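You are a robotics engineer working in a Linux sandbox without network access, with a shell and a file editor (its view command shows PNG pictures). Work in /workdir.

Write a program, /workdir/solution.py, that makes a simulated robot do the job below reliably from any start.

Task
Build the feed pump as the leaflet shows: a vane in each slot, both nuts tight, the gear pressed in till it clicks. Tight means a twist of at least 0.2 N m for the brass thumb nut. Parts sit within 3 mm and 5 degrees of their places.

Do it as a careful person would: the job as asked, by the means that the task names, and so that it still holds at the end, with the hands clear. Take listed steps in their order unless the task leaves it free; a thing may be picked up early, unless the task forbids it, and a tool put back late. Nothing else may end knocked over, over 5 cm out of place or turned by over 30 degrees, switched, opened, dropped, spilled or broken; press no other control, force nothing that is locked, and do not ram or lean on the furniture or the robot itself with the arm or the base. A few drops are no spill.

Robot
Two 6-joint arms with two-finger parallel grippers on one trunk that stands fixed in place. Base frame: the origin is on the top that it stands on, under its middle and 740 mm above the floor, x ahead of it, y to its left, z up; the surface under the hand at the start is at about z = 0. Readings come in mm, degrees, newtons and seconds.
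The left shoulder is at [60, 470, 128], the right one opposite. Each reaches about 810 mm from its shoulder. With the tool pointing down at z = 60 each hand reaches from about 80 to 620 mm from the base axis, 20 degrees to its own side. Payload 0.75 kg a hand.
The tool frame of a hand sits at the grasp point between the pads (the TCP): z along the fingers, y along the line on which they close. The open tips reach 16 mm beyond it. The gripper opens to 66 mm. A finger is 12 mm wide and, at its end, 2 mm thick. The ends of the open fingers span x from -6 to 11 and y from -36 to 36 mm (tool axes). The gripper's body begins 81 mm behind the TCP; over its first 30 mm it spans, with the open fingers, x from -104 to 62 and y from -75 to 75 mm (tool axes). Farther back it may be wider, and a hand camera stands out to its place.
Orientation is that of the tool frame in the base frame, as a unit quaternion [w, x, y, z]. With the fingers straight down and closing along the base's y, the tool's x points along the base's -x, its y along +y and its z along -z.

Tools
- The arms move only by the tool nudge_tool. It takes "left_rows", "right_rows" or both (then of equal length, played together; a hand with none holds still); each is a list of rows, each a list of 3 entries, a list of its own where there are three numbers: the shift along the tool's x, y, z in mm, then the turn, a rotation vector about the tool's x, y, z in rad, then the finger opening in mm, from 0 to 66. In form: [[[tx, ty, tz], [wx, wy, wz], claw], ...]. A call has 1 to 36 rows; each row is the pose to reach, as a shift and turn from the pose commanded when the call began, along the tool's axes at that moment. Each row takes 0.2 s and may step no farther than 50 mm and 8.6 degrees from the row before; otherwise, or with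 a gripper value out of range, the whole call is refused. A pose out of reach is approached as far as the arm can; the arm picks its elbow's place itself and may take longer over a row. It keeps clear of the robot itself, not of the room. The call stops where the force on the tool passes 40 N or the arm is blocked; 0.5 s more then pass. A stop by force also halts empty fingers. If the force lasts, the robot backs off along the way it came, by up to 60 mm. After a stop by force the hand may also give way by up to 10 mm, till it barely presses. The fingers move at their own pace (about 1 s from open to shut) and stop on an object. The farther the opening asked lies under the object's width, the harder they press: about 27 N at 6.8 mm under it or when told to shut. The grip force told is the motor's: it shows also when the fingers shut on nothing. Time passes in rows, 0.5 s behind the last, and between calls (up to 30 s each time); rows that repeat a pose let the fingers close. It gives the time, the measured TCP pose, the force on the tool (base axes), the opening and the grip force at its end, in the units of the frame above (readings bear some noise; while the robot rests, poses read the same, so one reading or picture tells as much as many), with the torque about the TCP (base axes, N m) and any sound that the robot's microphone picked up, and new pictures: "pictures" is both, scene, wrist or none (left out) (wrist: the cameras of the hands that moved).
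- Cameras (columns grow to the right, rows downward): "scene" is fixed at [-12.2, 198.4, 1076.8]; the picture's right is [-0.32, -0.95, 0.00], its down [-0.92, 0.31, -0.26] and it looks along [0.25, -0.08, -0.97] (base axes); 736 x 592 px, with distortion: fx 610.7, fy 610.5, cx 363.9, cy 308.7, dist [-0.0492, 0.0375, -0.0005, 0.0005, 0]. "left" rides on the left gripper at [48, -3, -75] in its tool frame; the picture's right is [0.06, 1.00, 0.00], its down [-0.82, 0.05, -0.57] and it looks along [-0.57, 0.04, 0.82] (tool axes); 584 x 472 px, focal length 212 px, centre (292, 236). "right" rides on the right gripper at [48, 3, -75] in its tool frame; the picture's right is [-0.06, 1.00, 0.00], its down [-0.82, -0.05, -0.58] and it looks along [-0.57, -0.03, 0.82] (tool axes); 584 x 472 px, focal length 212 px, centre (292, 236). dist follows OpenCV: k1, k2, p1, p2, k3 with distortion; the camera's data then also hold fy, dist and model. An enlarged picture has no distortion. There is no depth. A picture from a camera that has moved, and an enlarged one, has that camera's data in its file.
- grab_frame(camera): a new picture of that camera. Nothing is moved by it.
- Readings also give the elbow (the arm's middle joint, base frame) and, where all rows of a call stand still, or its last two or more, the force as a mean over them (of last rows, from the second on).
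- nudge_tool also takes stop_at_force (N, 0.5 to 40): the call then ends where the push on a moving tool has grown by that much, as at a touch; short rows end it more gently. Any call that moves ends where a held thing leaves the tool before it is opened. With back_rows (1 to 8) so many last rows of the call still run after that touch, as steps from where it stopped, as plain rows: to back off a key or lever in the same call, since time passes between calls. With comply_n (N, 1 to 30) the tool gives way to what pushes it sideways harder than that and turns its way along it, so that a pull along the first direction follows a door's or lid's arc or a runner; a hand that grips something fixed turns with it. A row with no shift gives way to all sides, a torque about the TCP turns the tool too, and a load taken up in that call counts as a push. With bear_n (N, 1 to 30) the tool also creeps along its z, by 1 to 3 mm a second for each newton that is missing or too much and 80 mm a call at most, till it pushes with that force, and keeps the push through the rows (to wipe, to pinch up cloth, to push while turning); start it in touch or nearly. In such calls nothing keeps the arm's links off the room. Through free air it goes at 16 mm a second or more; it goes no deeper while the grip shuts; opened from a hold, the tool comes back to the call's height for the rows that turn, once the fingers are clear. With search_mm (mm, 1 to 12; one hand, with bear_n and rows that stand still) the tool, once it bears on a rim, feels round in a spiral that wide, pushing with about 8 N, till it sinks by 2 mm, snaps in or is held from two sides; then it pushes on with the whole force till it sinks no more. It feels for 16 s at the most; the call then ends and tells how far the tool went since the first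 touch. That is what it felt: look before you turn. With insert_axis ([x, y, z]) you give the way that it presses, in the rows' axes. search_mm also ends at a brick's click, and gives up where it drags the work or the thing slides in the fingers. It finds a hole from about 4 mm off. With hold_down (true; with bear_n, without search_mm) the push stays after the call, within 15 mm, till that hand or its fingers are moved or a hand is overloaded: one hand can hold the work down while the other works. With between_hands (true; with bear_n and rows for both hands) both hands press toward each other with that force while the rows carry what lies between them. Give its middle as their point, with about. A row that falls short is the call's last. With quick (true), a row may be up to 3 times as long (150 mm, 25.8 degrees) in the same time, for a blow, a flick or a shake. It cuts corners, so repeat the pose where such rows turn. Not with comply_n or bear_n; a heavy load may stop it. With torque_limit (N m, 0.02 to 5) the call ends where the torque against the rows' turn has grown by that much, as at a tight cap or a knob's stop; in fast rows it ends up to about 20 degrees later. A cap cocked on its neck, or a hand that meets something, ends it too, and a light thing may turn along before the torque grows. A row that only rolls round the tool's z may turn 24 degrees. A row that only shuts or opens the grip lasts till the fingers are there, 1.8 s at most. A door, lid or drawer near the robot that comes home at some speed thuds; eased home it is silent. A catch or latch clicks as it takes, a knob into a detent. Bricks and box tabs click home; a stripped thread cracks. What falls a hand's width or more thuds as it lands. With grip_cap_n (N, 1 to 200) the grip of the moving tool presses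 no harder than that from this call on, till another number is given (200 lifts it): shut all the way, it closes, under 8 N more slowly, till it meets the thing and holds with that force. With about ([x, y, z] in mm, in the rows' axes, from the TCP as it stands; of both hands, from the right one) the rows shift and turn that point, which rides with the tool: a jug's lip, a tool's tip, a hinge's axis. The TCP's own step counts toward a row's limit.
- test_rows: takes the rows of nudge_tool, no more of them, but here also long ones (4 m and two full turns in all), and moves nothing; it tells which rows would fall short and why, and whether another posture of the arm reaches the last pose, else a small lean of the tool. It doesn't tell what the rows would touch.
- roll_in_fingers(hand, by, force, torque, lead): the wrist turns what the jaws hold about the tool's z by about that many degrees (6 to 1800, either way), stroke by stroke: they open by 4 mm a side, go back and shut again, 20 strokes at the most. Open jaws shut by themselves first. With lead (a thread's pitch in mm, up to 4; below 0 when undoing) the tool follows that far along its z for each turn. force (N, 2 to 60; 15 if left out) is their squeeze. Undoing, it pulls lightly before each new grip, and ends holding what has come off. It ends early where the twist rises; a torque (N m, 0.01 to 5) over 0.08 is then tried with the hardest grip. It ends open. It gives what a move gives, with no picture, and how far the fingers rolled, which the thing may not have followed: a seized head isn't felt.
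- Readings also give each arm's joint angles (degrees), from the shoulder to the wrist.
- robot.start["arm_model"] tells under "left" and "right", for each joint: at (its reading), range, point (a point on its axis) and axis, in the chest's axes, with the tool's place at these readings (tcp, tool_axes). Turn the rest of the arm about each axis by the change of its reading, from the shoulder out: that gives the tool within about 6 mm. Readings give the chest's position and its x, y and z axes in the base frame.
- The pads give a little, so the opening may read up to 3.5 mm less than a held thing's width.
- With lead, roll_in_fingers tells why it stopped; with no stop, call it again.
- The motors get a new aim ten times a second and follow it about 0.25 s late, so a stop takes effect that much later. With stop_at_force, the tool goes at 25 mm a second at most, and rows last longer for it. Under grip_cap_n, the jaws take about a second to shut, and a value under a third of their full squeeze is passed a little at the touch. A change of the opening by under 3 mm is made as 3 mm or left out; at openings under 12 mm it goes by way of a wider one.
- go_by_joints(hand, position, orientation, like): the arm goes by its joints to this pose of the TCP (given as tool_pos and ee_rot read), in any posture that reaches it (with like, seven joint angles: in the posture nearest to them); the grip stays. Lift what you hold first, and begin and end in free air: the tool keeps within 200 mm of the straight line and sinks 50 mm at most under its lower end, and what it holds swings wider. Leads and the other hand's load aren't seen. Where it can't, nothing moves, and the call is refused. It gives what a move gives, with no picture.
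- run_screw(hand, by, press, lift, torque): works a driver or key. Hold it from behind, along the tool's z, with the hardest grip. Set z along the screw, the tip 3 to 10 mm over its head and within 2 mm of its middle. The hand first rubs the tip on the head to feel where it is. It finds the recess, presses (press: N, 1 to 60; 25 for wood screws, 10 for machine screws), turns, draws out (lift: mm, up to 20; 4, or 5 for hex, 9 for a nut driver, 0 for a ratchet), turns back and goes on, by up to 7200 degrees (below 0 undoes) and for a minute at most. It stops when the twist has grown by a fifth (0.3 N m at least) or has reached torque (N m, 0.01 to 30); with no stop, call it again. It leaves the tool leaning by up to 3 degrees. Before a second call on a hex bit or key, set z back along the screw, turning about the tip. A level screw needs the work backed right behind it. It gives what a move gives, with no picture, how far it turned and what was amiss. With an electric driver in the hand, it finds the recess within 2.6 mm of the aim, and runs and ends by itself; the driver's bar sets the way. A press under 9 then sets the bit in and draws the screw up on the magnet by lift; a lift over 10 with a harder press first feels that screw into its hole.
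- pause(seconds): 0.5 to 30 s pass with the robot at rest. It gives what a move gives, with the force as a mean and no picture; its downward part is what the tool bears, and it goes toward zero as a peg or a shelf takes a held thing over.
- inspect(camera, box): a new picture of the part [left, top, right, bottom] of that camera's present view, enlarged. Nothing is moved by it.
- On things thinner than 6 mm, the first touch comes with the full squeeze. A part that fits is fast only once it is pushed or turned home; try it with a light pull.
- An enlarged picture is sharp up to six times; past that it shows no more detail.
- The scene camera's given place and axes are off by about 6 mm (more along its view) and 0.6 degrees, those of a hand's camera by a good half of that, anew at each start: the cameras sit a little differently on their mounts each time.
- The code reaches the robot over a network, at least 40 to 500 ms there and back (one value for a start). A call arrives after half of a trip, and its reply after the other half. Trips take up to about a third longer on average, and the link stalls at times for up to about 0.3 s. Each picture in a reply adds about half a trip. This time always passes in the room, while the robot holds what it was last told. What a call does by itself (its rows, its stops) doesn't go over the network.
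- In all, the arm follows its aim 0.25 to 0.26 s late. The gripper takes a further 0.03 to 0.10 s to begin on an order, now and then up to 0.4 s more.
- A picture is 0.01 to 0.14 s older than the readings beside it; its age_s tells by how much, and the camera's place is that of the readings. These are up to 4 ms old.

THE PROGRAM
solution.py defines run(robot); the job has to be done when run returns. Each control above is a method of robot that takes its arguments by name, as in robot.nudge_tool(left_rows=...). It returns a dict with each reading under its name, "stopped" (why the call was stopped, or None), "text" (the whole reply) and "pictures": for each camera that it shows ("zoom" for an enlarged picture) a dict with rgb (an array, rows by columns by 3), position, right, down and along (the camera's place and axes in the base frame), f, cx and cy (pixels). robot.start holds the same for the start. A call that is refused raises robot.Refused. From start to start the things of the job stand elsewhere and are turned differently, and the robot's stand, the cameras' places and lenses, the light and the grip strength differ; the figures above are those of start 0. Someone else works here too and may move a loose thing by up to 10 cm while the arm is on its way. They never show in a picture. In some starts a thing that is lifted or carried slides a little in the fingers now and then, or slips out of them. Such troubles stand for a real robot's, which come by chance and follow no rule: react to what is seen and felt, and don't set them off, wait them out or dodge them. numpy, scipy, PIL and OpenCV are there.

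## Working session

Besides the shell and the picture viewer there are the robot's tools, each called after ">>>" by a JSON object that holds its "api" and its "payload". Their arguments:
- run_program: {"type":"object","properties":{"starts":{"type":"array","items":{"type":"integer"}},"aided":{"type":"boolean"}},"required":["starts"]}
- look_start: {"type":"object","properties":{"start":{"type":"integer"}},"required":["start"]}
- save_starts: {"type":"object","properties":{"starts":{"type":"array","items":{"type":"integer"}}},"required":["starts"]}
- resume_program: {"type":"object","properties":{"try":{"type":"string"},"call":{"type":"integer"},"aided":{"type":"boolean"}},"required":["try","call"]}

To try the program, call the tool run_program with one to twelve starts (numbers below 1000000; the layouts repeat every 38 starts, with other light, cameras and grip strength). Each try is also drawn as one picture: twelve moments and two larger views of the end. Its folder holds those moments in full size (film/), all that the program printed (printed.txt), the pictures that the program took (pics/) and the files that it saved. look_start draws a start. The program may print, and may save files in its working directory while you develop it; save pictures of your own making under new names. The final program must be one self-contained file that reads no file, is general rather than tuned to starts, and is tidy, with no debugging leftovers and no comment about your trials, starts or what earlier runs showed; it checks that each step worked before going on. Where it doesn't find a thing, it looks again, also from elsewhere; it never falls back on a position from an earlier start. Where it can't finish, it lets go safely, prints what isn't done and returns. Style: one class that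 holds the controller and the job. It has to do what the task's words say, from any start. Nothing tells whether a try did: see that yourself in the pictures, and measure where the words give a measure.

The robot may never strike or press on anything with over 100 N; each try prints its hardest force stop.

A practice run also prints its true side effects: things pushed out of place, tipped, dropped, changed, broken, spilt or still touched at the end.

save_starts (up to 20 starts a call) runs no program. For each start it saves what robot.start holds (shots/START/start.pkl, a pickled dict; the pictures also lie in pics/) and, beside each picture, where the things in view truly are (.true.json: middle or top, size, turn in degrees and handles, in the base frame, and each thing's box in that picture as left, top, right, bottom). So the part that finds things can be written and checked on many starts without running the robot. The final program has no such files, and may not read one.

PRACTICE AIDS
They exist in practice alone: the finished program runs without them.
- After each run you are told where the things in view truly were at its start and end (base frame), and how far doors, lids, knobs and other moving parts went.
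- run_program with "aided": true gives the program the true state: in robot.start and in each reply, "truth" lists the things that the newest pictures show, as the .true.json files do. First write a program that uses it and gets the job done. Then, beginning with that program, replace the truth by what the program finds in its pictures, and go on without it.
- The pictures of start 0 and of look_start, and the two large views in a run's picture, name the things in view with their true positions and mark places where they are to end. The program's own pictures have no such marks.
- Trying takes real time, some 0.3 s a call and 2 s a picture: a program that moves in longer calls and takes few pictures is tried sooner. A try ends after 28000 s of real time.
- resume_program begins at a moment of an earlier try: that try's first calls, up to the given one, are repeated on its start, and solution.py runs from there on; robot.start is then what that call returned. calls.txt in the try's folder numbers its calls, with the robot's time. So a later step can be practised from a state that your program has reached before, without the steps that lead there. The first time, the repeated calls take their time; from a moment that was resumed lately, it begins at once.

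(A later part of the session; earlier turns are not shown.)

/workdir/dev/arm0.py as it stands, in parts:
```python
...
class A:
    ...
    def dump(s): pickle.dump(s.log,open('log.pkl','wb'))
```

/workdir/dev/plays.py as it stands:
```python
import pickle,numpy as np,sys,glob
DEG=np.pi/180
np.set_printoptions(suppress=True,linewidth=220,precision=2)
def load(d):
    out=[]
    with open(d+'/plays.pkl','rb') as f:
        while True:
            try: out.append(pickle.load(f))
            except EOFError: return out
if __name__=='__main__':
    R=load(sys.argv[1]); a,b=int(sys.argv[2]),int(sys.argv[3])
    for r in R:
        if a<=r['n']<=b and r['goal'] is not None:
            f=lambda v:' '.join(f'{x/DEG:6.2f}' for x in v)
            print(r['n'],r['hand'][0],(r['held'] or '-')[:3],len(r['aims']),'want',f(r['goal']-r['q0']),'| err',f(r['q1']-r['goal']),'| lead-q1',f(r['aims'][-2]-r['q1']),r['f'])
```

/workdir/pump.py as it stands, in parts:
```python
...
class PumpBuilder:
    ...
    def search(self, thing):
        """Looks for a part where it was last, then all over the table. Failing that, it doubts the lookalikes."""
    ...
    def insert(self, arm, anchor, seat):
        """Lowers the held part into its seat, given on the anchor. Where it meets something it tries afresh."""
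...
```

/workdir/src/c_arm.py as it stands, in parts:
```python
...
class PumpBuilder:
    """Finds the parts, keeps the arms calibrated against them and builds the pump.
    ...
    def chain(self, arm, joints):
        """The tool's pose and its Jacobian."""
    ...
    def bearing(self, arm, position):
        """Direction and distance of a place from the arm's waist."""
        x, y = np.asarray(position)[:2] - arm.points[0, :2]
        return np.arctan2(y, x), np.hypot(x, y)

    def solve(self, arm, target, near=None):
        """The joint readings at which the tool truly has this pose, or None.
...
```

```bash
cd /workdir && cat > dev/an1.py <<'E'
import sys; sys.path.insert(0,'/workdir/dev'); from plays import *
R=[dict(r,d=d) for d in glob.glob('runs/029*') for r in load(d) if r['goal'] is not None and not r['stop'] and not (d.endswith('48') and r['n']>190)]
for lo,hi in ((25,45),(45,60),(60,70),(70,80),(80,100),(100,150)):
  for held in (0,1):
    S=[r for r in R if lo<=r['goal'][2]/DEG<hi and bool(r['held'])==held]
    if len(S)<3: continue
    e=np.array([r['q1']-r['goal'] for r in S])/DEG; m=np.array([np.abs(r['goal']-r['q0'])>1e-4 for r in S])
    f=np.array([r['f'] for r in S])
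    print(lo,hi,held,len(S),'rms all',np.sqrt((e**2).mean(0)),'unmoved',np.sqrt(((e*~m)**2).sum(0)/np.maximum(1,(~m).sum(0))),(~m).sum(0),'fxy',np.hypot(f[:,0],f[:,1]).mean().round(1))
E
python dev/an1.py; python dev/plays.py runs/029_start72 85 135; python dev/plays.py runs/029_start59 125 160
```

```text
25 45 0 5 rms all [0.07 0.4  0.57 0.12 0.41 0.13] unmoved [0.04 0.   0.   0.12 0.   0.01] [1 0 0 1 0 1] fxy 4.0
25 45 1 48 rms all [0.05 0.3  0.62 0.07 0.46 0.13] unmoved [0.03 0.02 0.9  0.07 0.46 0.09] [26  9  6 28 27 17] fxy 3.8
45 60 1 25 rms all [0.03 0.3  0.42 0.08 0.33 0.11] unmoved [0.03 0.   0.18 0.05 0.41 0.03] [10  0  2  6  5  8] fxy 3.4
60 70 0 37 rms all [0.13 0.32 0.26 0.1  0.19 0.13] unmoved [0.01 0.   0.55 0.02 0.19 0.18] [1 0 1 1 2 1] fxy 1.8
70 80 0 21 rms all [0.08 0.24 0.19 0.1  0.16 0.14] unmoved [0.03 0.01 0.02 0.07 0.07 0.  ] [5 2 1 4 4 0] fxy 1.5
70 80 1 40 rms all [0.08 0.2  0.16 0.1  0.14 0.1 ] unmoved [0.02 0.03 0.07 0.06 0.08 0.03] [12  9 11 19 11  9] fxy 1.5
80 100 0 38 rms all [0.14 0.2  0.28 0.09 0.17 0.19] unmoved [0.04 0.   0.   0.05 0.   0.1 ] [4 0 0 3 0 1] fxy 1.2
80 100 1 38 rms all [0.08 0.22 0.2  0.08 0.16 0.15] unmoved [0.02 0.03 0.06 0.09 0.09 0.13] [ 9  6 10 16 10  8] fxy 1.4
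100 150 0 57 rms all [0.13 0.15 0.14 0.09 0.15 0.19] unmoved [0.13 0.05 0.07 0.06 0.12 0.1 ] [ 4  8  5 12  6  4] fxy 1.2
100 150 1 44 rms all [0.1  0.24 0.21 0.09 0.15 0.21] unmoved [0.04 0.03 0.03 0.08 0.09 0.11] [11  4  5 19 10  6] fxy 1.4
86 l - 9 want   0.07   5.62   4.47  -0.09 -10.11   0.43 | err   0.01  -0.13   0.08  -0.03  -0.07  -0.05 | lead-q1   0.06   0.10  -0.16  -0.04  -0.16   0.10 [0.8, -0.7, -1.1]
88 l - 7 want   0.02   2.87   1.34   0.03  -4.02  -0.12 | err  -0.00   0.09  -0.04   0.19  -0.10  -0.05 | lead-q1   0.06  -0.07  -0.06  -0.07  -0.11  -0.04 [-0.1, -0.2, -0.1]
90 l lin 7 want   0.00  -2.59  -1.38  -0.02   3.94   0.03 | err  -0.00   0.55   0.13  -0.12   0.04   0.04 | lead-q1  -0.03  -2.29  -0.78   0.11   0.11  -0.00 [-0.2, -0.4, -4.3]
91 l lin 14 want  -8.93  15.91 -45.07  -0.14  28.53  -6.24 | err   0.07   0.25   0.35  -0.02  -0.13   0.10 | lead-q1  -0.19  -0.60  -1.13   0.07   0.30  -0.21 [-0.7, 1.5, -5.3]
93 l lin 12 want -10.12   7.90  -8.09   0.07  -0.21 -10.14 | err   0.01   0.24  -0.03   0.05   0.07  -0.07 | lead-q1  -0.15  -0.72  -0.90   0.09   0.16  -0.07 [0.0, -1.2, -4.4]
96 l lin 5 want   0.08   0.06   1.14  -0.22  -1.41   0.28 | err  -0.12   0.02   0.18   0.26  -0.03  -0.29 | lead-q1   0.15  -0.58  -0.51  -0.29  -0.13   0.33 [-1.5, 2.2, -6.6]
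98 l lin 4 want   0.00   0.00   0.00   0.00  -0.30   0.14 | err  -0.00  -0.03  -0.11  -0.02   0.38   0.04 | lead-q1  -0.01  -1.67  -0.58  -0.01  -0.53   0.10 [-1.7, 1.3, -5.0]
99 l lin 4 want   0.00   0.00   0.18   0.00  -0.46   0.00 | err   0.01   0.02  -0.19  -0.01   0.17   0.01 | lead-q1  -0.03  -1.72  -0.20  -0.02  -0.32   0.06 [0.6, -0.3, -3.5]
100 l lin 6 want   0.00   1.20   0.00   0.00   0.00   0.00 | err  -0.01   0.18  -0.05  -0.02   0.01  -0.03 | lead-q1   0.00  -0.75  -0.63  -0.01   0.03   0.10 [-1.2, 0.2, -5.6]
101 l lin 5 want   0.11  -0.51   2.34  -0.19  -2.99   0.13 | err  -0.04   0.41  -0.11  -0.05  -0.06  -0.04 | lead-q1   0.12  -3.22  -0.28  -0.07  -0.09   0.18 [1.6, -1.0, -5.7]
102 l lin 5 want   0.04   0.12   1.19   0.05  -1.54   0.04 | err   0.07   0.00   0.06  -0.09   0.01   0.14 | lead-q1   0.00  -0.57  -0.45   0.15  -0.16   0.00 [0.1, 0.5, -5.0]
103 l lin 6 want  -0.07   0.58   0.94   0.09  -1.58  -0.14 | err   0.04   0.33  -0.28  -0.03   0.13   0.13 | lead-q1  -0.14  -0.90  -0.11   0.09  -0.28  -0.15 [0.0, -1.1, -5.0]
104 l lin 6 want  -0.04   0.40   1.33   0.03  -1.90  -0.13 | err   0.01  -0.04  -0.35  -0.01   0.31   0.04 | lead-q1  -0.11  -0.53  -0.04   0.06  -0.45  -0.05 [-2.2, 1.7, -3.3]
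107 l - 10 want   0.00  -2.98  -6.85   0.01   9.80  -0.03 | err  -0.03  -0.46  -0.28   0.10  -0.11  -0.14 | lead-q1   0.02  -2.36  -0.69  -0.13   0.32   0.20 [1.9, -1.6, 0.2]
111 l - 14 want  32.14 -16.06  27.31   0.10 -10.57   2.49 | err  -0.09  -0.12  -0.29  -0.13  -0.02   0.07 | lead-q1   0.09  -0.18   0.03   0.06  -0.11   0.05 [0.2, -0.6, -1.1]
113 l - 9 want   0.06   4.07   4.79   0.09  -8.25  -0.06 | err   0.08  -0.11  -0.06  -0.07   0.07   0.15 | lead-q1   0.04  -0.15  -0.10   0.14  -0.19  -0.14 [-0.6, -2.2, 0.6]
115 l - 7 want  -0.06   1.79   1.26   0.03  -2.88  -0.20 | err   0.07  -0.01  -0.13   0.01  -0.01   0.15 | lead-q1  -0.16  -0.22  -0.01   0.08  -0.14  -0.19 [-0.4, -2.4, 0.8]
116 l - 4 want  -0.07   0.00   0.14   0.00   0.00  -0.16 | err   0.05  -0.04  -0.08   0.01   0.06   0.15 | lead-q1  -0.14  -1.18  -0.05  -0.01  -0.02  -0.19 [-0.6, 0.4, -0.9]
118 l rot 7 want   0.00  -1.80  -1.56   0.00   3.35  -0.00 | err   0.00  -0.01   0.28   0.08  -0.24  -0.10 | lead-q1  -0.00  -2.21  -0.98  -0.07   0.45   0.13 [0.6, -0.3, -2.1]
119 l rot 21 want -32.54  12.63 -31.57  -0.12  19.04  42.16 | err   0.27   0.12  -0.05  -0.17   0.09   0.17 | lead-q1  -0.27  -0.45  -0.21   0.14  -0.13  -0.06 [0.5, -1.5, -1.4]
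121 l rot 7 want  -0.35   0.93   3.66   0.31  -4.71  -0.20 | err  -0.02   0.33  -0.43   0.10   0.42  -0.12 | lead-q1  -0.17  -0.69   0.18   0.02  -0.49   0.05 [0.8, -0.5, -2.3]
124 l rot 5 want   0.15  -0.18   1.85  -0.45  -2.55   0.20 | err  -0.13   0.17  -0.07   0.09  -0.10  -0.14 | lead-q1   0.14  -2.90  -0.03  -0.18  -0.12   0.27 [3.4, -3.1, -1.4]
126 l rot 4 want   0.09   0.00   0.00   0.00   0.00   0.07 | err  -0.09  -0.04   0.07  -0.00  -0.04  -0.07 | lead-q1   0.14  -1.62  -0.44  -0.03   0.03   0.25 [1.0, -1.6, -2.0]
127 l rot 4 want   0.09   0.00   0.00   0.00   0.00   0.07 | err  -0.09  -0.02   0.01   0.00   0.01  -0.07 | lead-q1   0.13  -1.65  -0.37  -0.03  -0.02   0.25 [-0.1, -0.5, -1.5]
128 l rot 4 want   0.08   0.00  -0.05   0.00   0.00   0.06 | err  -0.08  -0.01   0.05  -0.00   0.01  -0.06 | lead-q1   0.13  -1.66  -0.71  -0.03  -0.01   0.24 [0.1, -0.8, -2.2]
129 l rot 4 want   0.08   0.00  -0.05   0.00   0.00   0.06 | err  -0.08  -0.01   0.02  -0.03  -0.04  -0.05 | lead-q1   0.12  -1.66  -0.68  -0.00   0.03   0.23 [1.8, -0.7, -1.4]
130 l rot 4 want   0.09   0.00   0.00   0.00   0.00   0.07 | err  -0.08  -0.01   0.01   0.00   0.01  -0.06 | lead-q1   0.13  -1.66  -0.38  -0.03  -0.01   0.25 [1.1, -0.5, -2.0]
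131 l rot 4 want   0.08   0.00   0.00   0.00   0.00   0.06 | err  -0.08  -0.01  -0.00  -0.00   0.01  -0.06 | lead-q1   0.13  -1.66  -0.36  -0.03  -0.01   0.25 [0.1, -0.3, -2.3]
132 l rot 6 want   0.00   1.16   0.00   0.00   0.00   0.00 | err  -0.01  -0.24   0.17   0.15  -0.17  -0.02 | lead-q1  -0.03  -0.30  -0.54  -0.18   0.16   0.12 [-1.3, 0.4, -3.7]
133 l rot 4 want   0.11  -0.31   1.27  -0.21  -1.82   0.13 | err  -0.02  -0.12   0.22  -0.06  -0.06   0.08 | lead-q1   0.06  -2.67  -0.29  -0.06  -0.12   0.10 [-0.6, 0.6, -2.3]
125 l rot 7 want   0.17   2.56   3.27  -0.29  -5.32   0.60 | err   0.05  -0.24   0.24   0.04  -0.12   0.28 | lead-q1   0.10   0.22  -0.28  -0.04  -0.10  -0.08 [-1.3, 1.2, -4.2]
128 l rot 5 want  -0.10   0.84   1.03   0.06  -2.07  -0.18 | err   0.04  -0.15   0.10   0.05  -0.16   0.20 | lead-q1  -0.08   0.22  -0.22   0.11  -0.02  -0.26 [-0.6, 0.9, -2.1]
130 l rot 4 want  -0.10   0.20   0.00   0.00   0.00  -0.25 | err   0.00   0.10  -0.03   0.01   0.05  -0.06 | lead-q1  -0.06   0.02  -0.38   0.04   0.00  -0.07 [-0.2, 0.5, -1.9]
131 l rot 6 want   0.06   1.08   1.10  -0.08  -2.25   0.14 | err   0.18   0.23  -0.35  -0.07   0.19   0.13 | lead-q1  -0.06  -0.11   0.19   0.03  -0.32  -0.09 [0.9, -0.9, -1.4]
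132 l rot 4 want  -0.18   0.03   0.59   0.07  -0.69  -0.12 | err   0.00  -0.02  -0.37   0.09   0.34  -0.36 | lead-q1  -0.06   0.14   0.21   0.05  -0.47   0.23 [-0.1, 0.4, 3.7]
135 l - 9 want  -0.00  -4.55  -5.67  -0.01  10.14   0.03 | err   0.19  -0.24  -0.04  -0.06   0.15  -0.07 | lead-q1  -0.15  -1.14  -0.63   0.11   0.09   0.03 [0.8, -1.1, -0.1]
139 l - 16 want   6.98  51.99 -62.26  -2.27   1.56 -29.94 | err  -0.12   0.00  -0.51   0.07   0.38   0.05 | lead-q1   0.09  -0.17   0.26  -0.08  -0.48   0.01 [1.0, -0.8, 0.2]
141 l - 9 want   0.05   2.65   5.65  -0.08  -8.35  -0.17 | err   0.11   0.15  -0.36   0.07   0.13   0.06 | lead-q1  -0.01  -0.32   0.29  -0.11  -0.36  -0.17 [0.1, -2.0, -0.5]
143 l - 4 want  -0.13  -0.22   0.36   0.00   0.00  -0.07 | err   0.12   0.19  -0.13  -0.10  -0.03   0.10 | lead-q1  -0.24  -2.77   0.19   0.12  -0.07  -0.23 [0.8, 0.0, -0.8]
144 l - 7 want  -0.10   0.98   1.56  -0.01  -2.64   0.06 | err   0.08   0.05  -0.06   0.02   0.08   0.01 | lead-q1  -0.20  -0.34   0.17   0.04  -0.35  -0.08 [-0.2, -0.6, -0.4]
145 l - 4 want   0.00   0.00   0.00  -0.25   0.00   0.19 | err  -0.03  -0.01  -0.02   0.23   0.09  -0.26 | lead-q1  -0.04  -1.45  -0.18  -0.27  -0.18   0.25 [-1.1, 1.4, -1.2]
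147 l van 7 want   0.00  -1.42  -1.52   0.06   2.91  -0.12 | err  -0.00  -0.12   0.09   0.05   0.12  -0.05 | lead-q1  -0.07  -2.52  -0.59   0.09  -0.02  -0.12 [-2.3, 2.4, -2.1]
148 l van 17 want  -6.71 -58.47  60.97   2.72  -3.17 -15.11 | err   0.08  -0.11   0.01  -0.04  -0.07   0.13 | lead-q1  -0.15   0.23   0.16   0.17  -0.32  -0.28 [0.9, -1.4, 0.3]
150 l van 7 want  -0.07   2.73   3.65  -0.01  -6.09  -0.16 | err   0.04  -0.16   0.13   0.18   0.06  -0.32 | lead-q1  -0.23   0.32   0.03  -0.15  -0.42   0.12 [1.0, 0.1, 0.1]
153 l van 5 want   0.95   2.08   0.07  -1.54  -0.90   1.28 | err   0.08  -0.17   0.03  -0.09   0.23   0.00 | lead-q1  -0.10   0.38   0.09  -0.01  -0.61   0.07 [1.2, -1.1, 0.1]
155 l van 4 want   0.00   0.35   0.00   0.00  -0.33   0.11 | err  -0.03  -0.09   0.01   0.05  -0.17  -0.08 | lead-q1  -0.11   0.36  -0.15  -0.03  -0.29   0.15 [0.5, -0.3, 0.5]
156 l van 4 want   0.00   0.00   0.12   0.00   0.00   0.00 | err  -0.05  -0.06   0.08   0.03  -0.01  -0.13 | lead-q1  -0.09  -0.44   0.03  -0.01  -0.27   0.12 [-0.8, -0.7, -0.1]
157 l van 6 want   0.04   1.21   1.02  -0.07  -2.19   0.19 | err  -0.06   0.28  -0.13   0.05  -0.12   0.05 | lead-q1   0.01  -0.01   0.24  -0.12  -0.34   0.03 [0.8, 0.3, 0.9]
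158 l van 4 want   0.06   0.02   0.40  -0.05  -0.45  -0.04 | err  -0.08   0.23  -0.20   0.08   0.01  -0.11 | lead-q1   0.03   0.04   0.31  -0.14  -0.47   0.03 [0.4, 0.8, -0.6]
```

```bash
cd /workdir && cat > dev/an2.py <<'E'
import sys; sys.path.insert(0,'/workdir/dev'); from plays import *; import pump; from pump import *
st=pickle.load(open('/workdir/shots/10/start.pkl','rb')); b=PumpBuilder(Record(start=st)); A={a.hand:a for a in b.arms}
for d in sorted(glob.glob('runs/029*')):
  for hand in HANDS:
    R=[r for r in load(d) if r['hand']==hand and not r['stop'] and r['q1'][2]>60*DEG]
    if len(R)<12: continue
    tau=[];x=[]
    for r in R:
        T,J=b.chain(A[hand],r['q1']); tau.append(J[:3].T@np.array(r['f'])/1000+J[3:].T@np.array(r['tq'])); x.append(r['aims'][-1]-r['q1'])
    tau=np.array(tau); x=np.array(x); out=[]
    for j in range(6):
        L=np.array([b.bearing(A[hand],b.chain(A[hand],r['q1'])[0][:3,3])[1]/400 for r in R])
        X=np.c_[x[:,j]/DEG,np.ones(len(R)),L]; c=np.linalg.lstsq(X,tau[:,j],rcond=None)[0]; out.append(f'{c[0]:.2f} ({np.std(tau[:,j]-X@c):.2f}/{np.std(tau[:,j]):.2f})')
    print(d,hand,len(R),out)
E
python dev/an2.py
```

```text
runs/029_start39 left 91 ['-0.17 (0.24/0.24)', '-1.89 (0.54/0.72)', '-1.30 (0.66/0.71)', '0.09 (0.10/0.10)', '-0.13 (0.24/0.24)', '-0.01 (0.02/0.02)']
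runs/029_start48 left 30 ['-0.00 (0.19/0.19)', '-0.65 (0.38/0.43)', '-0.16 (0.47/0.49)', '-0.04 (0.10/0.10)', '-0.27 (0.17/0.18)', '0.00 (0.02/0.02)']
runs/029_start48 right 18 ['0.04 (0.16/0.17)', '0.62 (0.18/0.23)', '-0.77 (0.42/0.59)', '-0.09 (0.10/0.10)', '-0.01 (0.19/0.26)', '0.00 (0.02/0.02)']
runs/029_start59 left 88 ['-0.39 (0.20/0.20)', '-1.33 (0.48/0.55)', '-1.79 (0.65/0.72)', '-0.14 (0.11/0.11)', '-0.38 (0.25/0.25)', '-0.01 (0.02/0.02)']
runs/029_start72 left 87 ['-0.47 (0.21/0.21)', '-2.34 (0.63/0.87)', '-2.06 (0.67/0.76)', '0.10 (0.08/0.09)', '-0.42 (0.28/0.28)', '-0.02 (0.02/0.02)']
```

```bash
cd /workdir && cat > dev/an3.py <<'E'
import sys; sys.path.insert(0,'/workdir/dev'); from plays import *; import pump; from pump import *
st=pickle.load(open('/workdir/shots/10/start.pkl','rb')); b=PumpBuilder(Record(start=st)); A={a.hand:a for a in b.arms}
K=np.array([43,265,227,10,37,10.4])*1000
W={'plate':2,'liner':4.5,'rotor':2,None:0,'vane':0,'cover':1.3}
D=[]
for d in sorted(glob.glob('runs/029*')):
  for r in load(d):
    if r['goal'] is None or r['stop'] or r['q1'][2]<58*DEG or (d.endswith('48') and r['n']>190): continue
    if r['f'][2]>1.5-W[r['held']] and not r['free']: continue
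    arm=A[r['hand']]; T,J=b.chain(arm,r['q1']); L=b.bearing(arm,T[:3,3])[1]/400
    lead,neutral=r['aims'][-2],r['aims'][-1]
    # sense of the last rows
    last=r['aims'][-4]-r['aims'][-5] if len(r['aims'])>4 else r['goal']-r['q0']
    s=np.sign(lead-neutral); s[np.abs(lead-neutral)<1e-5]=0
    D.append(dict(d=d[-2:]+r['hand'][0],L=L,s=s,y=(lead-r['q1'])/DEG,moved=(r['q1']-r['q0'])/DEG,want=(r['goal']-r['q0'])/DEG,w=W[r['held']]*J[2]/K/DEG,q=r['q1'],n=r['n'],err=(r['q1']-r['goal'])/DEG))
pickle.dump(D,open('/tmp/D.pkl','wb'))
for j in range(6):
    S=[x for x in D if x['s'][j]!=0 and x['moved'][j]*x['s'][j]>.06]
    y=np.array([x['y'][j] for x in S]); s=np.array([x['s'][j] for x in S]); L=np.array([x['L'] for x in S]); w=np.array([x['w'][j] for x in S]); g=np.array([x['d'] for x in S]); mv=np.abs([x['moved'][j] for x in S])
    X=np.c_[s*0+1,L-1,s,s*(L-1),w,s*np.abs(w),s*(mv>1.5)]; c=np.linalg.solve(X.T@X+.02*np.eye(7),X.T@y); res=y-X@c
    print('joint',j,len(S),c,'res',res.std().round(3),'small',res[mv<1].std().round(3),'now',np.sqrt(np.mean([x['err'][j]**2 for x in S])).round(3))
    for k in np.unique(g):
        m=g==k
        if m.sum()>12: cc=np.linalg.solve(X[m,:4].T@X[m,:4]+.3*np.eye(4),X[m,:4].T@res[m]); print('    ',k,m.sum(),cc,(res[m]-X[m,:4]@cc).std().round(3))
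E
python dev/an3.py
```

```text
joint 0 138 [-0.01 -0.02  0.07  0.04  0.    0.    0.08] res 0.103 small 0.072 now 0.127
     39l 29 [-0.01  0.03  0.02 -0.07] 0.073
     48l 17 [-0.02 -0.13 -0.02 -0.13] 0.124
     59l 33 [-0.    0.01 -0.03 -0.06] 0.089
     72l 26 [ 0.   -0.02 -0.    0.  ] 0.079
joint 1 217 [-1.01 -1.02  0.76  0.55  1.62  0.91  0.15] res 0.248 small 0.335 now 0.242
     39l 49 [-0.   -0.14  0.03  0.05] 0.272
     48l 20 [-0.11  0.47  0.09  0.46] 0.249
     59l 60 [-0.   -0.01  0.03 -0.02] 0.192
     72l 56 [ 0.    0.07 -0.12  0.38] 0.255
joint 2 223 [-0.35 -0.05  0.25 -0.18  0.5   0.28  0.11] res 0.197 small 0.235 now 0.22
     39l 58 [ 0.03 -0.09  0.01 -0.08] 0.216
     48l 20 [ 0.04  0.08  0.08 -0.08] 0.152
     59l 58 [0.08 0.02 0.03 0.22] 0.166
     72l 54 [-0.06  0.22 -0.03 -0.02] 0.171
joint 3 135 [ 0.01 -0.06 -0.01 -0.   -0.1   0.11  0.08] res 0.09 small 0.091 now 0.102
     39l 31 [-0.02  0.05  0.    0.05] 0.079
     59l 35 [0.05 0.09 0.02 0.04] 0.071
     72l 34 [-0.02  0.04 -0.02  0.02] 0.09
joint 4 214 [-0.03  0.05  0.07 -0.05  0.24  0.06  0.13] res 0.155 small 0.205 now 0.16
     39l 54 [-0.01  0.04 -0.02 -0.18] 0.161
     48l 21 [-0.02  0.06  0.01  0.24] 0.167
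     59l 54 [-0.08 -0.14  0.    0.02] 0.132
     72l 54 [ 0.05 -0.18  0.02 -0.03] 0.129
joint 5 164 [-0.03  0.03  0.02  0.05  0.   -0.    0.12] res 0.138 small 0.134 now 0.157
     39l 38 [ 0.01 -0.26  0.   -0.04] 0.139
     48l 15 [-0.04 -0.04  0.02  0.21] 0.157
     59l 45 [-0.03 -0.06  0.01 -0.01] 0.134
     72l 39 [ 0.04  0.01 -0.01  0.08] 0.107
```

```bash
cd /workdir && sed -n '/does not go in/,$p' runs/029_start48/log.txt | cut -c1-200 | head -48; python dev/plays.py runs/029_start48 195 290 | cut -c1-200 | head -40
```

```text
[221 t404 r296] TROUBLE RuntimeError('the liner does not go in')
[224 t410 r302] held liner True #91 score 0.66/0.66 seen 0.91 change [-0.1   0.08  0.13 -0.25 -0.26 -0.03] w 55.8
[226 t416 r306] settle True 1 [ 0.81 -0.4  -3.12] -> [ 0.64  1.44 -1.47  0.4  -0.07 -0.3 ]
[227 t418 r307]    lag [ 0.1  0.7 -2.2] [1.3, 0.5, -3.6]
[228 t420 r308]    lag [-0.1 -0.3  2.7] [0.0, -3.0, -4.6]
[229 t421 r309]    lag [ 0.  -0.4  0.3] [0.5, -9.9, 2.8]
[230 t423 r310]    lag [ 0.4 -1.  -4. ] [0.1, 6.9, -4.6]
[237 t443 r319] sight r rotor True #92 score 0.77 seen 1.00 inn [ 1.32  2.36 -1.7   1.63 -0.39  0.11] at [122.6 -33.6   0.   58.2]
[237 t443 r319] finds r #93 ['liner 0.75 a1.00']
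[238 t443 r320]   ident liner -> liner #94 ['plate 0.52', 'plate 0.52', 'liner 0.70', 'cover 0.57', 'cover 0.57'] seen 1.00 [  65. -102.   -1.]
[238 t443 r320]   enter liner True new [ 0.    0.   -0.87  1.31  1.78  0.02]
[238 t443 r320] PLAN liner left cost 0.0 pick 0.0 lean 0 open 66 from [  65. -103.   -0.] direct 0.1s
[242 t459 r326] sight l liner True #95 score 0.67 seen 1.00 inn [-0.13  0.33 -0.52 -0.63  0.44 -0.21] at [  65.5 -102.5   -0.    90.1]
[244 t462 r328] sight l liner True #96 score 0.67 seen 1.00 inn [-0.06  0.48  0.43  0.06  0.55  0.09] at [  65.5 -102.    -0.    90.1]
[250 t473 r332] settle True 6 [ 0.44  1.13 -6.53] -> [0.28 0.37 0.66 0.   0.25 0.08]
[255 t482 r335] settle False 4 [ 0.16 -0.87  3.46] -> [ 0.16 -0.4   2.07 -0.18 -0.11  0.08]
[256 t484 r336] closed 55.8
   STOP 258 nudge_tool stopped in row 8 (left hand): the arm was blocked; the commanded pose is now the measured one
[258 t489 r339] TROUBLE RuntimeError('stopped in row 8 (left hand): the arm was blocked; the commanded pose is now the measured one')
[261 t496 r345] held liner True #97 score 0.68/0.68 seen 0.87 change [-0.85 -0.27 -0.02  0.5  -2.68 -0.17] w 55.8
   STOP 262 nudge_tool stopped in row 1 (left hand): the force on the tool changed by as much as was asked; the commanded pose now lies on the row's line, as far along as the tool got
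[264 t502 r349] settle True 2 [ 0.44 -1.58  8.88] -> [ 0.55 -1.27 -0.57 -0.05 -0.23  0.11]
[265 t503 r350]    lag [ 0.4  0.8 -8.2] [0.3, -1.8, -4.9]
[272 t523 r358] sight r rotor False #98 score 0.77 seen 1.00 inn [ 2.15  1.38  0.39  0.45  0.81 -0.07] at [122.8 -33.3   0.   58.2]
[272 t523 r358] finds r #99 ['liner 0.74 a1.00']
[273 t523 r359]   ident liner -> liner #100 ['plate 0.53', 'plate 0.54', 'liner 0.70', 'cover 0.58', 'cover 0.59'] seen 1.00 [  65. -105.   -1.]
[273 t523 r359]   enter liner True new [ 0.    0.   -0.58  1.54  1.35  0.02]
[273 t523 r359] PLAN liner left cost 0.0 pick 0.0 lean 0 open 66 from [  65. -105.   -0.] direct 0.1s
[277 t539 r365] sight l liner True #101 score 0.66 seen 1.00 inn [-0.26  0.28 -0.49 -0.5   0.53 -0.18] at [  65.5 -104.8   -0.    87.4]
[279 t543 r367] sight l liner True #102 score 0.66 seen 1.00 inn [-0.3   0.32 -0.67  0.22  0.44  0.13] at [  65.4 -104.5   -0.    87.4]
[281 t547 r368] settle True 2 [ -0.27   2.11 -20.48] -> [ 0.33  0.42 -2.3   0.47 -0.01  0.02]
[286 t558 r372] settle False 4 [ 0.    2.08 -6.89] -> [ 0.19  1.84 -4.37  0.87  0.13  0.02]
[286 t558 r372] TROUBLE RuntimeError('the fingers cannot get round the liner')
[291 t575 r379] sight r rotor True #103 score 0.78 seen 1.00 inn [ 2.15  1.15 -0.2   0.05  0.44 -0.15] at [123.1 -32.8   0.   58.2]
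[291 t575 r379] finds r #104 ['liner 0.74 a1.00']
[292 t575 r380]   ident liner -> liner #105 ['plate 0.52', 'plate 0.53', 'liner 0.69', 'cover 0.58', 'cover 0.58'] seen 1.00 [  64. -105.   -0.]
[292 t575 r380]   enter liner True new [ 0.    0.   -0.24  0.27  1.32  0.  ]
[292 t575 r380] PLAN liner left cost 0.0 pick 0.0 lean 0 open 66 from [  64. -105.   -0.] direct 0.1s
[296 t591 r386] sight l liner True #106 score 0.67 seen 1.00 inn [ 0.87  0.76 -0.45 -0.37  0.51 -0.27] at [  64.9 -104.7   -0.    87.4]
[298 t594 r388] sight l liner True #107 score 0.65 seen 1.00 inn [-0.08 -0.07  0.02  0.18  0.44  0.11] at [  65.  -104.9   -0.    87.4]
[301 t600 r390] settle True 3 [  1.78   2.74 -11.92] -> [-0.01 -0.05 -2.29  0.11  0.41  0.17]
[304 t607 r393] settle True 2 [ 1.18 -0.31  4.59] -> [ 0.5   0.27  0.7  -0.43  0.07 -0.14]
[305 t609 r394] closed 55.8
   STOP 307 nudge_tool stopped in row 8 (left hand): the arm was blocked; the commanded pose is now the measured one
[307 t614 r396] TROUBLE RuntimeError('stopped in row 8 (left hand): the arm was blocked; the commanded pose is now the measured one')
   STOP 308 nudge_tool stopped in row 4 (left hand): the arm was blocked; the commanded pose is now the measured one
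   STOP 309 nudge_tool stopped in row 8 (left hand): the arm was blocked; the commanded pose is now the measured one
   STOP 310 nudge_tool stopped in row 6 (left hand): the arm was blocked; the commanded pose is now the measured one
195 l lin 5 want   0.01   0.56  -1.89   0.00   1.88   0.13 | err  -0.02  -0.64   0.31   0.07  -0.15  -0.14 | lead-q1   0.07  -0.61  -1.45  -0.07   0.43   0.20 [1.9, -3.4, -4.1]
198 l lin 6 want  -0.03   0.42   1.67  -0.01  -1.67   0.17 | err   0.01  -0.37   0.42  -0.06   0.10   0.05 | lead-q1  -0.06  -0.65  -1.05  -0.03  -0.13   0.06 [-0.3, 0.9, -5.0]
200 l lin 4 want   0.00   0.00   0.47   0.00  -0.94   0.00 | err  -0.03  -0.07  -0.46   0.05   0.26  -0.02 | lead-q1   0.07  -2.03  -0.33  -0.06  -0.33   0.03 [0.8, -2.8, -3.6]
201 l lin 4 want   0.03   0.24   0.15   0.00   0.00   0.00 | err  -0.03  -0.21   0.25   0.03  -0.10   0.00 | lead-q1   0.16  -0.69  -1.04  -0.04   0.22   0.01 [-2.8, 5.0, -6.6]
202 l lin 4 want   0.00   0.14  -0.14   0.00   0.00   0.00 | err   0.03  -0.14  -0.15  -0.10  -0.18   0.01 | lead-q1   0.01  -0.75  -1.24   0.10   0.30   0.00 [2.7, -5.0, -3.3]
203 l lin 4 want   0.00   0.00   0.38   0.07   0.00  -0.06 | err  -0.01  -0.02   0.16   0.11  -0.25   0.05 | lead-q1   0.05  -2.09  -0.94  -0.03   0.36  -0.12 [-0.5, 0.4, -5.9]
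204 l lin 4 want   0.00  -0.11   0.11  -0.08   0.00  -0.07 | err  -0.00   0.06   0.15  -0.00  -0.30   0.07 | lead-q1   0.04  -3.38  -0.94  -0.10   0.42  -0.13 [2.1, -7.4, -3.4]
205 l lin 4 want   0.00  -0.25   0.20   0.00   0.00  -0.07 | err  -0.02   0.04   0.41  -0.03  -0.34   0.05 | lead-q1   0.06  -3.35  -1.19   0.02   0.46  -0.12 [-1.4, 2.6, -5.3]
206 l lin 5 want   0.00   0.73   0.00   0.00   0.00   0.00 | err  -0.04  -0.64  -0.66   0.00   0.47  -0.02 | lead-q1   0.08  -0.25  -0.42  -0.01  -0.35   0.03 [-3.0, 5.8, -5.8]
207 l lin 5 want  -0.00   0.13  -1.77   0.00   1.64   0.00 | err  -0.03  -0.11   0.32   0.01   0.01   0.06 | lead-q1   0.07  -0.78  -1.71  -0.02   0.28   0.03 [-0.2, 0.4, -4.0]
208 l lin 5 want   0.16   2.18  -4.43  -0.02   2.63  -0.02 | err  -0.16  -0.84   0.21  -0.04  -0.06  -0.18 | lead-q1   0.29  -0.06  -1.60  -0.04   0.36   0.13 [-2.0, 3.6, -5.9]
211 l lin 6 want   0.18   0.49   2.02   0.01  -1.84   0.22 | err  -0.04  -0.21  -0.33  -0.07   0.25  -0.27 | lead-q1   0.22  -0.44  -0.52   0.14  -0.29   0.43 [-1.8, 5.5, -6.3]
213 l lin 5 want   0.06   0.00   0.92   0.00  -0.83   0.24 | err   0.11  -0.01  -0.65  -0.09   0.30  -0.05 | lead-q1   0.09  -1.78  -0.09   0.12  -0.42   0.31 [0.7, -1.2, -4.7]
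214 l lin 4 want  -0.07   0.20   0.28   0.00   0.00   0.09 | err   0.04  -0.15   0.46   0.00  -0.50   0.13 | lead-q1  -0.02  -0.42  -1.20   0.03   0.55   0.13 [1.4, -2.6, -4.0]
215 l lin 4 want  -0.04  -0.16   0.14   0.00   0.00  -0.13 | err   0.04   0.16  -0.44  -0.00   0.30   0.12 | lead-q1  -0.02  -3.17  -0.30   0.03  -0.25  -0.03 [-0.9, 0.7, -4.7]
216 l lin 4 want  -0.04   0.00   0.09   0.00   0.00  -0.13 | err   0.06  -0.02  -0.40  -0.07   0.27   0.13 | lead-q1  -0.04  -1.78  -0.34   0.11  -0.22  -0.04 [-1.9, 4.9, -6.7]
217 l lin 4 want   0.00   0.23   0.06   0.00   0.00  -0.14 | err  -0.01  -0.21   0.36   0.06  -0.12   0.14 | lead-q1   0.12  -0.37  -1.10  -0.02   0.17  -0.05 [-2.3, 5.8, -6.1]
218 l lin 4 want  -0.04   0.13  -0.22   0.00   0.00  -0.12 | err  -0.04  -0.11   0.19  -0.04  -0.16   0.16 | lead-q1   0.05  -0.46  -1.54   0.07   0.21  -0.07 [-0.3, 1.2, -5.0]
219 l lin 6 want   0.00   1.01   0.00   0.00   0.00   0.00 | err   0.02  -0.93  -0.10   0.00   0.01   0.01 | lead-q1   0.09   0.35  -0.95   0.03   0.04   0.16 [-2.9, 7.6, -5.2]
220 l lin 5 want  -0.00   0.23  -1.95  -0.00   1.73  -0.00 | err   0.01  -0.05  -0.05  -0.05   0.24  -0.01 | lead-q1   0.10  -0.52  -1.30   0.08  -0.01   0.14 [-1.4, 4.8, -6.3]
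221 l lin 6 want  -0.00   0.53  -3.09  -0.00   2.58  -0.01 | err  -0.00   0.24  -0.20   0.13  -0.04  -0.00 | lead-q1   0.11  -0.82  -1.15  -0.10   0.27   0.16 [3.2, -5.8, -3.1]
222 l lin 15 want  23.35   8.44  -2.94   0.01  -5.49   7.98 | err   0.16  -1.22   1.05  -0.02  -0.50   0.26 | lead-q1  -0.05  -1.97  -1.73   0.01   0.39  -0.09 [0.5, 3.1, -5.3]
224 l lin 9 want  -0.25   1.66   3.02   0.27  -3.78  -0.39 | err   0.06  -0.49   0.36   0.04  -0.02   0.34 | lead-q1  -0.10   0.05  -1.28   0.05   0.09  -0.34 [-0.7, 2.5, -4.2]
225 l lin 4 want  -0.08   0.48  -0.33   0.00   0.00  -0.36 | err   0.05  -0.07  -0.15   0.03  -0.17   0.34 | lead-q1  -0.08  -0.37  -1.39  -0.04   0.42  -0.34 [0.5, -5.5, -3.4]
226 l lin 5 want  -0.03   0.17   0.72  -0.07  -0.50  -0.33 | err   0.07  -0.10  -0.22  -0.15   0.09  -0.09 | lead-q1  -0.10  -0.34  -0.71   0.05  -0.03   0.09 [1.3, 0.5, -3.6]
227 l lin 5 want  -0.07   0.16   0.58   0.15  -0.52   0.09 | err  -0.02  -0.11   0.74   0.02  -0.66  -0.00 | lead-q1  -0.02  -0.33  -1.66   0.07   0.72   0.16 [0.0, -3.0, -4.6]
228 l lin 4 want   0.02   0.18  -0.39  -0.02   0.24  -0.00 | err   0.07  -0.45   0.94  -0.17  -0.69   0.10 | lead-q1   0.08   0.01  -2.48   0.07   1.12  -0.07 [0.5, -9.9, 2.8]
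229 l lin 4 want  -0.07   0.52  -0.60   0.17   0.28  -0.10 | err   0.09  -0.70   0.59  -0.12  -0.01   0.11 | lead-q1  -0.12   0.25  -2.13   0.21   0.43  -0.11 [0.1, 6.9, -4.6]
232 l - 12 want   0.01  -5.37  -7.10  -0.01   8.55   0.02 | err   0.01   0.28   0.45   0.02  -0.46  -0.00 | lead-q1   0.04  -0.72  -1.99  -0.02   0.89   0.09 [0.5, -9.9, 1.1]
233 l - 31 want -124.37 -73.08  68.48  -0.15   8.47  -0.02 | err  -0.40   0.07  -1.34   0.08   0.21  -0.44 | lead-q1   0.36  -1.67   0.38  -0.11   0.29   0.52 [1.0, 1.2, 1.1]
235 r - 20 want  83.90  25.78 -25.60  -0.08   0.27   0.10 | err  -0.03  -0.01   0.02   0.10   0.31   0.14 | lead-q1   0.10   0.04  -0.65  -0.07  -0.24  -0.13 [1.0, -1.8, -1.7]
238 r - 20 want -83.39 -25.65  25.85  -0.07  -1.01   0.30 | err   0.27   0.14  -0.15  -0.13  -0.05   0.17 | lead-q1  -0.37  -1.45   0.11   0.13  -0.30  -0.17 [0.4, 0.6, -0.1]
239 l - 32 want 124.81  72.26 -61.57  -0.02 -13.76   0.87 | err   0.01  -1.87   0.77  -0.11  -0.45   0.14 | lead-q1   0.18  -1.20  -1.61   0.07   0.60   0.10 [0.7, 3.5, -0.2]
242 l - 10 want  -0.03   7.68  -2.37   0.14   0.17  -0.34 | err   0.04  -0.76   0.18  -0.03  -0.03   0.04 | lead-q1   0.07   0.44  -1.88   0.12   0.70   0.07 [-0.7, -5.5, 0.9]
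244 l - 5 want  -0.04   0.65   0.00   0.00   0.00   0.00 | err   0.07   0.02  -0.55   0.05   0.26   0.01 | lead-q1   0.01  -0.09  -0.90  -0.04   0.24   0.16 [-1.5, -1.4, -0.1]
245 l - 4 want  -0.08   0.13   0.25   0.00   0.00   0.00 | err   0.09  -0.14   1.09  -0.04  -0.49   0.00 | lead-q1  -0.03   0.06  -2.04   0.03   0.90   0.16 [0.5, 0.9, -1.6]
246 l - 5 want  -0.07  -0.18  -0.47   0.00   0.00   0.00 | err   0.11  -0.37  -0.77   0.01   0.45   0.27 | lead-q1  -0.08  -2.16  -1.05  -0.01   0.14  -0.11 [-0.2, 6.7, -0.8]
247 l - 5 want  -0.11   0.65   0.23   0.00   0.00  -0.29 | err   0.11  -0.21  -0.30  -0.13   0.46   0.29 | lead-q1  -0.12   0.31  -0.65   0.12  -0.04  -0.30 [0.9, 6.9, -1.9]
248 l - 4 want  -0.07   0.00   0.72   0.00  -0.81  -0.24 | err   0.05  -0.00  -0.72   0.03   0.72   0.23 | lead-q1  -0.10  -1.08  -0.13   0.01  -0.63  -0.34 [0.0, 7.1, -1.6]
249 l - 4 want  -0.06   0.00   0.72   0.00  -0.72  -0.25 | err   0.07   0.03   0.07  -0.10  -0.20  -0.01 | lead-q1  -0.13  -1.10  -0.68   0.13   0.04  -0.18 [0.8, -5.8, 1.0]
```

```bash
cd /workdir && cat > dev/an4.py <<'E'
import re,glob,json,numpy as np,sys; sys.path.insert(0,'/workdir/dev'); from dbg import *
for d in sorted(glob.glob('runs/02[5-9]*')):
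    n=int(d.split('start')[1])%38
    tr={(KIND[t['name']],tuple(t['centre'])) for f in glob.glob(f'shots/{n}/pics/*.true.json') for t in json.load(open(f))['things'] if t['name'] in KIND}
    if not os.path.exists(d+'/log.txt'): continue
    for l in open(d+'/log.txt'):
        if 'STEP' in l: break
        m=re.search(r"ident (\w+) -> (\S+) #\d+ \[(.*?)\] seen (\S+) \[(.*?)\]",l)
        if not m: continue
        sc={}
        for k,v in re.findall(r"'(\S+) (\S+)'",m[3]): sc[k]=max(sc.get(k,0),float(v))
        p=np.array(m[5].split(),float); dist,k=min((np.linalg.norm(p[:2]-c[:2]),k) for k,c in tr)
        k=k if dist<35 else 'NONE'
        if m[1] in ('plate','liner','cover','rotor','nut','gear'): print(k,m[2],d[5:],sc,m[4])
E
python dev/an4.py | sort | awk '{$3=""; print}' | tr -d "{}',:" | awk '{k=$1" "$2; c[k]++; if (c[k]<=9 || $1!=$2) print}' | head -90
```

```text
NONE None  rotor 0.16 nut 0.16 gear 0.16 1.00
NONE None  plate 0.23 liner 0.19 cover 0.2 1.00
NONE None  plate 0.39 liner 0.36 cover 0.36 0.96
NONE None  plate 0.34 liner 0.25 cover 0.3 0.91
NONE None  rotor 0.22 nut 0.23 gear 0.16 0.88
cover cover  plate 0.55 liner 0.55 cover 0.77 1.00
cover cover  plate 0.54 liner 0.52 cover 0.75 1.00
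cover cover  plate 0.52 liner 0.47 cover 0.73 1.00
cover cover  plate 0.54 liner 0.52 cover 0.61 1.00
cover cover  plate 0.56 liner 0.53 cover 0.76 1.00
cover cover  plate 0.52 liner 0.51 cover 0.81 1.00
cover cover  plate 0.5 liner 0.55 cover 0.78 1.00
gear None  rotor 0.15 nut 0.25 gear 0.25 1.00
gear None  rotor 0.21 nut 0.4 gear 0.27 1.00
gear None  rotor 0.17 nut 0.26 gear 0.27 1.00
gear None  rotor 0.17 nut 0.24 gear 0.25 1.00
gear None  rotor 0.16 nut 0.38 gear 0.2 1.00
gear gear  rotor 0.15 nut 0.14 gear 0.64 1.00
gear gear  rotor 0.16 nut 0.13 gear 0.63 1.00
gear gear  rotor 0.18 nut 0.14 gear 0.61 1.00
gear gear  rotor 0.19 nut 0.13 gear 0.63 1.00
gear gear  rotor 0.18 nut 0.14 gear 0.64 1.00
gear gear  rotor 0.17 nut 0.18 gear 0.66 1.00
liner cover  plate 0.55 liner 0.61 cover 0.62 0.74
liner liner  plate 0.53 liner 0.62 cover 0.59 0.78
liner liner  plate 0.55 liner 0.62 cover 0.61 0.78
liner liner  plate 0.55 liner 0.65 cover 0.59 1.00
liner liner  plate 0.48 liner 0.76 cover 0.55 1.00
liner liner  plate 0.5 liner 0.76 cover 0.51 1.00
nut None  rotor 0.13 nut 0.59 gear 0.27 1.00
nut None  rotor 0.19 nut 0.38 gear 0.37 1.00
nut nut  rotor 0.18 nut 0.69 gear 0.46 0.90
nut nut  rotor 0.12 nut 0.61 gear 0.41 1.00
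nut nut  rotor 0.13 nut 0.69 gear 0.47 0.91
nut nut  rotor 0.13 nut 0.81 gear 0.44 1.00
nut nut  rotor 0.15 nut 0.81 gear 0.45 1.00
nut nut  rotor 0.11 nut 0.61 gear 0.41 1.00
nut nut  rotor 0.13 nut 0.72 gear 0.5 1.00
nut nut  rotor 0.14 nut 0.71 gear 0.49 1.00
nut nut  rotor 0.12 nut 0.78 gear 0.43 1.00
plate plate  plate 0.7 liner 0.42 cover 0.6 1.00
plate plate  plate 0.71 liner 0.43 cover 0.61 1.00
plate plate  plate 0.8 liner 0.51 cover 0.63 0.74
plate plate  plate 0.71 liner 0.43 cover 0.61 1.00
plate plate  plate 0.8 liner 0.5 cover 0.68 0.77
plate plate  plate 0.79 liner 0.55 cover 0.7 1.00
rotor rotor  rotor 0.77 nut 0.17 gear 0.18 1.00
rotor rotor  rotor 0.76 nut 0.15 gear 0.18 1.00
rotor rotor  rotor 0.69 nut 0.19 gear 0.26 1.00
rotor rotor  rotor 0.77 nut 0.17 gear 0.19 1.00
rotor rotor  rotor 0.79 nut 0.19 gear 0.2 1.00
rotor rotor  rotor 0.82 nut 0.26 gear 0.12 1.00
```

```bash
cd /workdir && awk '/STEP/{k=$NF} /lag/{n[k]++; s=$NF; gsub(/\]/,"",s); if (n[k]<14) a[k]=a[k]" "s} END{for(k in a) print k, a[k]}' runs/028_start48/log.txt; sed -n '/STEP tighten/,/STEP fit_part nut/p' runs/028_start48/log.txt | cut -c1-210 | head -50; grep -n -E "roll_in" runs/028_start48/calls.txt
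```

```text
rotor  -2.0 -0.4 -2.8 -2.6 -2.2 -1.5 -2.9 1.5 -1.0 3.4 -2.4 -2.2 -1.9
vane  -0.5 0.4 -0.8 -0.6 -0.3 0.4 -1.7 0.3 0.6 -0.4 -2.8 -1.8 6.0
nut  -0.2 1.5 -0.7 0.2 -0.1 0.1 -0.5 0.8 -1.0 6.9 -0.8 -6.0 0.9
liner  -5.6 -2.8 -3.5 -5.6 -5.7 -5.8 -2.8 -6.3 -3.4 -7.2 -5.2 -4.5 -5.1
plate  -2.0 -1.7 -3.3 -1.8 -0.6 -2.0
gear  -0.7 -4.0 5.6 -2.7
cover  0.5 -3.2 -3.7 1.1
[565 t948 r777] STEP tighten
[567 t952 r780] sight r block True #175 score 0.75 seen 0.50 inn [-0.59  0.03 -1.31 -0.05  0.51  0.04] at [286.1 -30.1  -0.1 105.3]
[568 t952 r781] sight r nut True #176 score 0.83 seen 1.00 inn [-0.73 -0.17  2.59  0.31 -0.21 -0.03] at [-38.4   0.9  74.5 -90. ]
[570 t956 r783] settle True 1 [-0.42 -1.73 -2.9 ] -> [ 0.21  0.58 -0.32 -0.06  0.07  0.04]
[571 t959 r784] settle True 0 [ 0.36 -0.33 -0.35] -> [ 0.36 -0.33 -0.35  0.03  0.01  0.06]
   STOP 574 roll_in_fingers the twist at the wrist rose to the torque asked for
[578 t1154 r1106] sight r block True #177 score 0.60 seen 0.59 inn [-0.91 -1.66 -0.32 -0.95 -0.21 -0.99] at [285.  -30.3  -0.1 104.4]
[579 t1154 r1107] sight r nut True #178 score 0.84 seen 1.00 inn [ 0.44 -0.55  1.65  0.37 -0.27  0.11] at [-38.5   0.8  67.  -90. ]
[579 t1154 r1107] CHECKPOINT 11
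[579 t1154 r1107] STEP fit_part nut
[609 t1208 r1162] STEP tighten
[611 t1212 r1165] sight l block True #187 score 0.74 seen 0.33 inn [ 1.07 -0.67  0.27  0.31 -0.47  0.08] at [285.1 -31.3  -0.1 104.4]
[612 t1212 r1166] sight l nut True #188 score 0.81 seen 1.00 inn [ 0.46 -0.09  1.79 -0.11  0.26 -0.02] at [  37.2   -0.    74.4 -150. ]
[614 t1217 r1168] settle True 1 [ 0.57  1.02 -1.85] -> [ 0.71  0.58 -0.25  0.1  -0.03 -0.02]
[616 t1220 r1170] settle True 1 [-0.44  0.98  0.71] -> [ 0.44 -0.22  0.68 -0.33 -0.25 -0.02]
   STOP 617 roll_in_fingers the grip shut on nothing
[621 t1264 r1218] sight l block False #189 score 0.44 seen 0.64 inn None at [285.1 -31.3  -0.1 104.4]
[622 t1264 r1218] sight l block False #190 score 0.40 seen 0.67 inn None at [285.1 -31.3  -0.1 104.4]
[622 t1264 r1218] TROUBLE RuntimeError('the block is not where it was')
[625 t1276 r1224] finds r #191 []
[628 t1287 r1229] finds l #192 []
[631 t1298 r1234] finds r #193 ['block 0.52 a0.41']
[632 t1298 r1235]   ident block -> None #194 ['block 0.35'] seen 0.81 [ 526. -129.   -4.]
[634 t1302 r1237] finds r #195 []
[637 t1314 r1242] finds l #196 ['block 0.64 a0.84']
[638 t1314 r1243]   ident block -> block #197 ['block 0.54'] seen 0.85 [293. -43.  -1.]
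[638 t1314 r1243]   enter block True new [ 0.    0.   -0.94  0.   -0.11  0.  ]
[640 t1319 r1245] sight l block True #198 score 0.71 seen 0.46 inn [-0.93  1.08  0.18  0.33 -0.27  0.26] at [291.9 -42.2  -0.   99.6]
[641 t1319 r1246] sight l nut False #199 score 0.18 seen 1.00 inn None at [  37.2   -0.    67.  -150. ]
[644 t1325 r1248] settle True 2 [-0.23  1.06  1.91] -> [ 0.02 -0.25  1.51 -0.16 -0.08 -0.07]
[651 t1337 r1252] settle False 6 [ 0.22 -1.44  0.77] -> [ 0.33 -0.48 -1.9   0.26 -0.04 -0.01]
   STOP 654 roll_in_fingers the twist at the wrist rose to the torque asked for
[657 t1561 r1512] sight l block True #200 score 0.75 seen 0.36 inn [ 0.4  -0.74 -0.1   0.05  0.01 -0.1 ] at [292.3 -43.   -0.   99.5]
[658 t1561 r1513] sight l nut True #201 score 0.86 seen 1.00 inn [-0.11  0.56  1.35  0.18 -0.06  0.01] at [  37.3   -0.    67.  -150. ]
[658 t1561 r1513] CHECKPOINT 13
[658 t1561 r1513] STEP fit_part gear
[658 t1561 r1514] PLAN gear left cost 0.0 pick 0.0 lean 0 open 51 from [416.  52.   0.] direct 0.8s
[660 t1566 r1517] sight l gear True #202 score 0.75 seen 1.00 inn [ 0.78 -0.24 -0.16  0.53 -0.02 -5.07] at [416.6  51.5   0.   -6. ]
[662 t1569 r1519] sight l gear True #203 score 0.75 seen 1.00 inn [-0.09  0.6   1.02  0.15 -0.13 -9.19] at [416.4  51.9   0.1 -14.6]
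[663 t1572 r1520] settle True 1 [ 0.45 -0.01 -0.8 ] -> [-0.28  0.18 -1.19 -0.    0.08 -0.09]
[668 t1582 r1525] settle True 4 [-0.8  -0.18 -2.18] -> [ 0.11  0.61 -0.57  0.2  -0.24  0.01]
[669 t1584 r1526] closed 33.8
[672 t1589 r1531] sight l block True #204 score 0.85 seen 0.41 inn [-0.23  0.39 -2.16  0.32  0.17 -0.17] at [292.2 -42.9  -0.1  99.4]
[674 t1592 r1534] held gear True #205 score 0.79/0.79 seen 0.83 change [-0.64  0.29  1.14 -0.48  0.29  0.  ] w 33.8
[675 t1592 r1535] sight l block True #206 score 0.71 seen 0.48 inn [-0.13 -0.21  2.84 -0.26 -0.16 -0.11] at [292.1 -42.7  -0.   99.4]
[677 t1595 r1537] sight l block True #207 score 0.80 seen 0.14 inn [-0.15 -0.13 -1.24 -0.44  0.02 -0.13] at [292.1 -42.7  -0.   99.4]
[683 t1605 r1543] settle False 6 [-0.21 -0.86  3.57] -> [ 0.22 -0.5  -3.3   0.07  0.2   0.  ]
[683 t1605 r1543]    lag [ 0.3 -0.4 -6.8] [0.4, -1.2, -0.7]
[684 t1607 r1546]    lag [ 0.2 -1.9 -2.7] [0.1, 2.6, -4.0]
[685 t1609 r1549]    lag [-0.5 -0.9 -2.6] [3.9, -6.1, 5.6]
572:572 1022.4 s roll_in_fingers
573:573 1089.4 s roll_in_fingers
574:574 1149.3 s roll_in_fingers
617:617 1258.7 s roll_in_fingers
652:652 1400.9 s roll_in_fingers
653:653 1465.3 s roll_in_fingers
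654:654 1557.4 s roll_in_fingers
```

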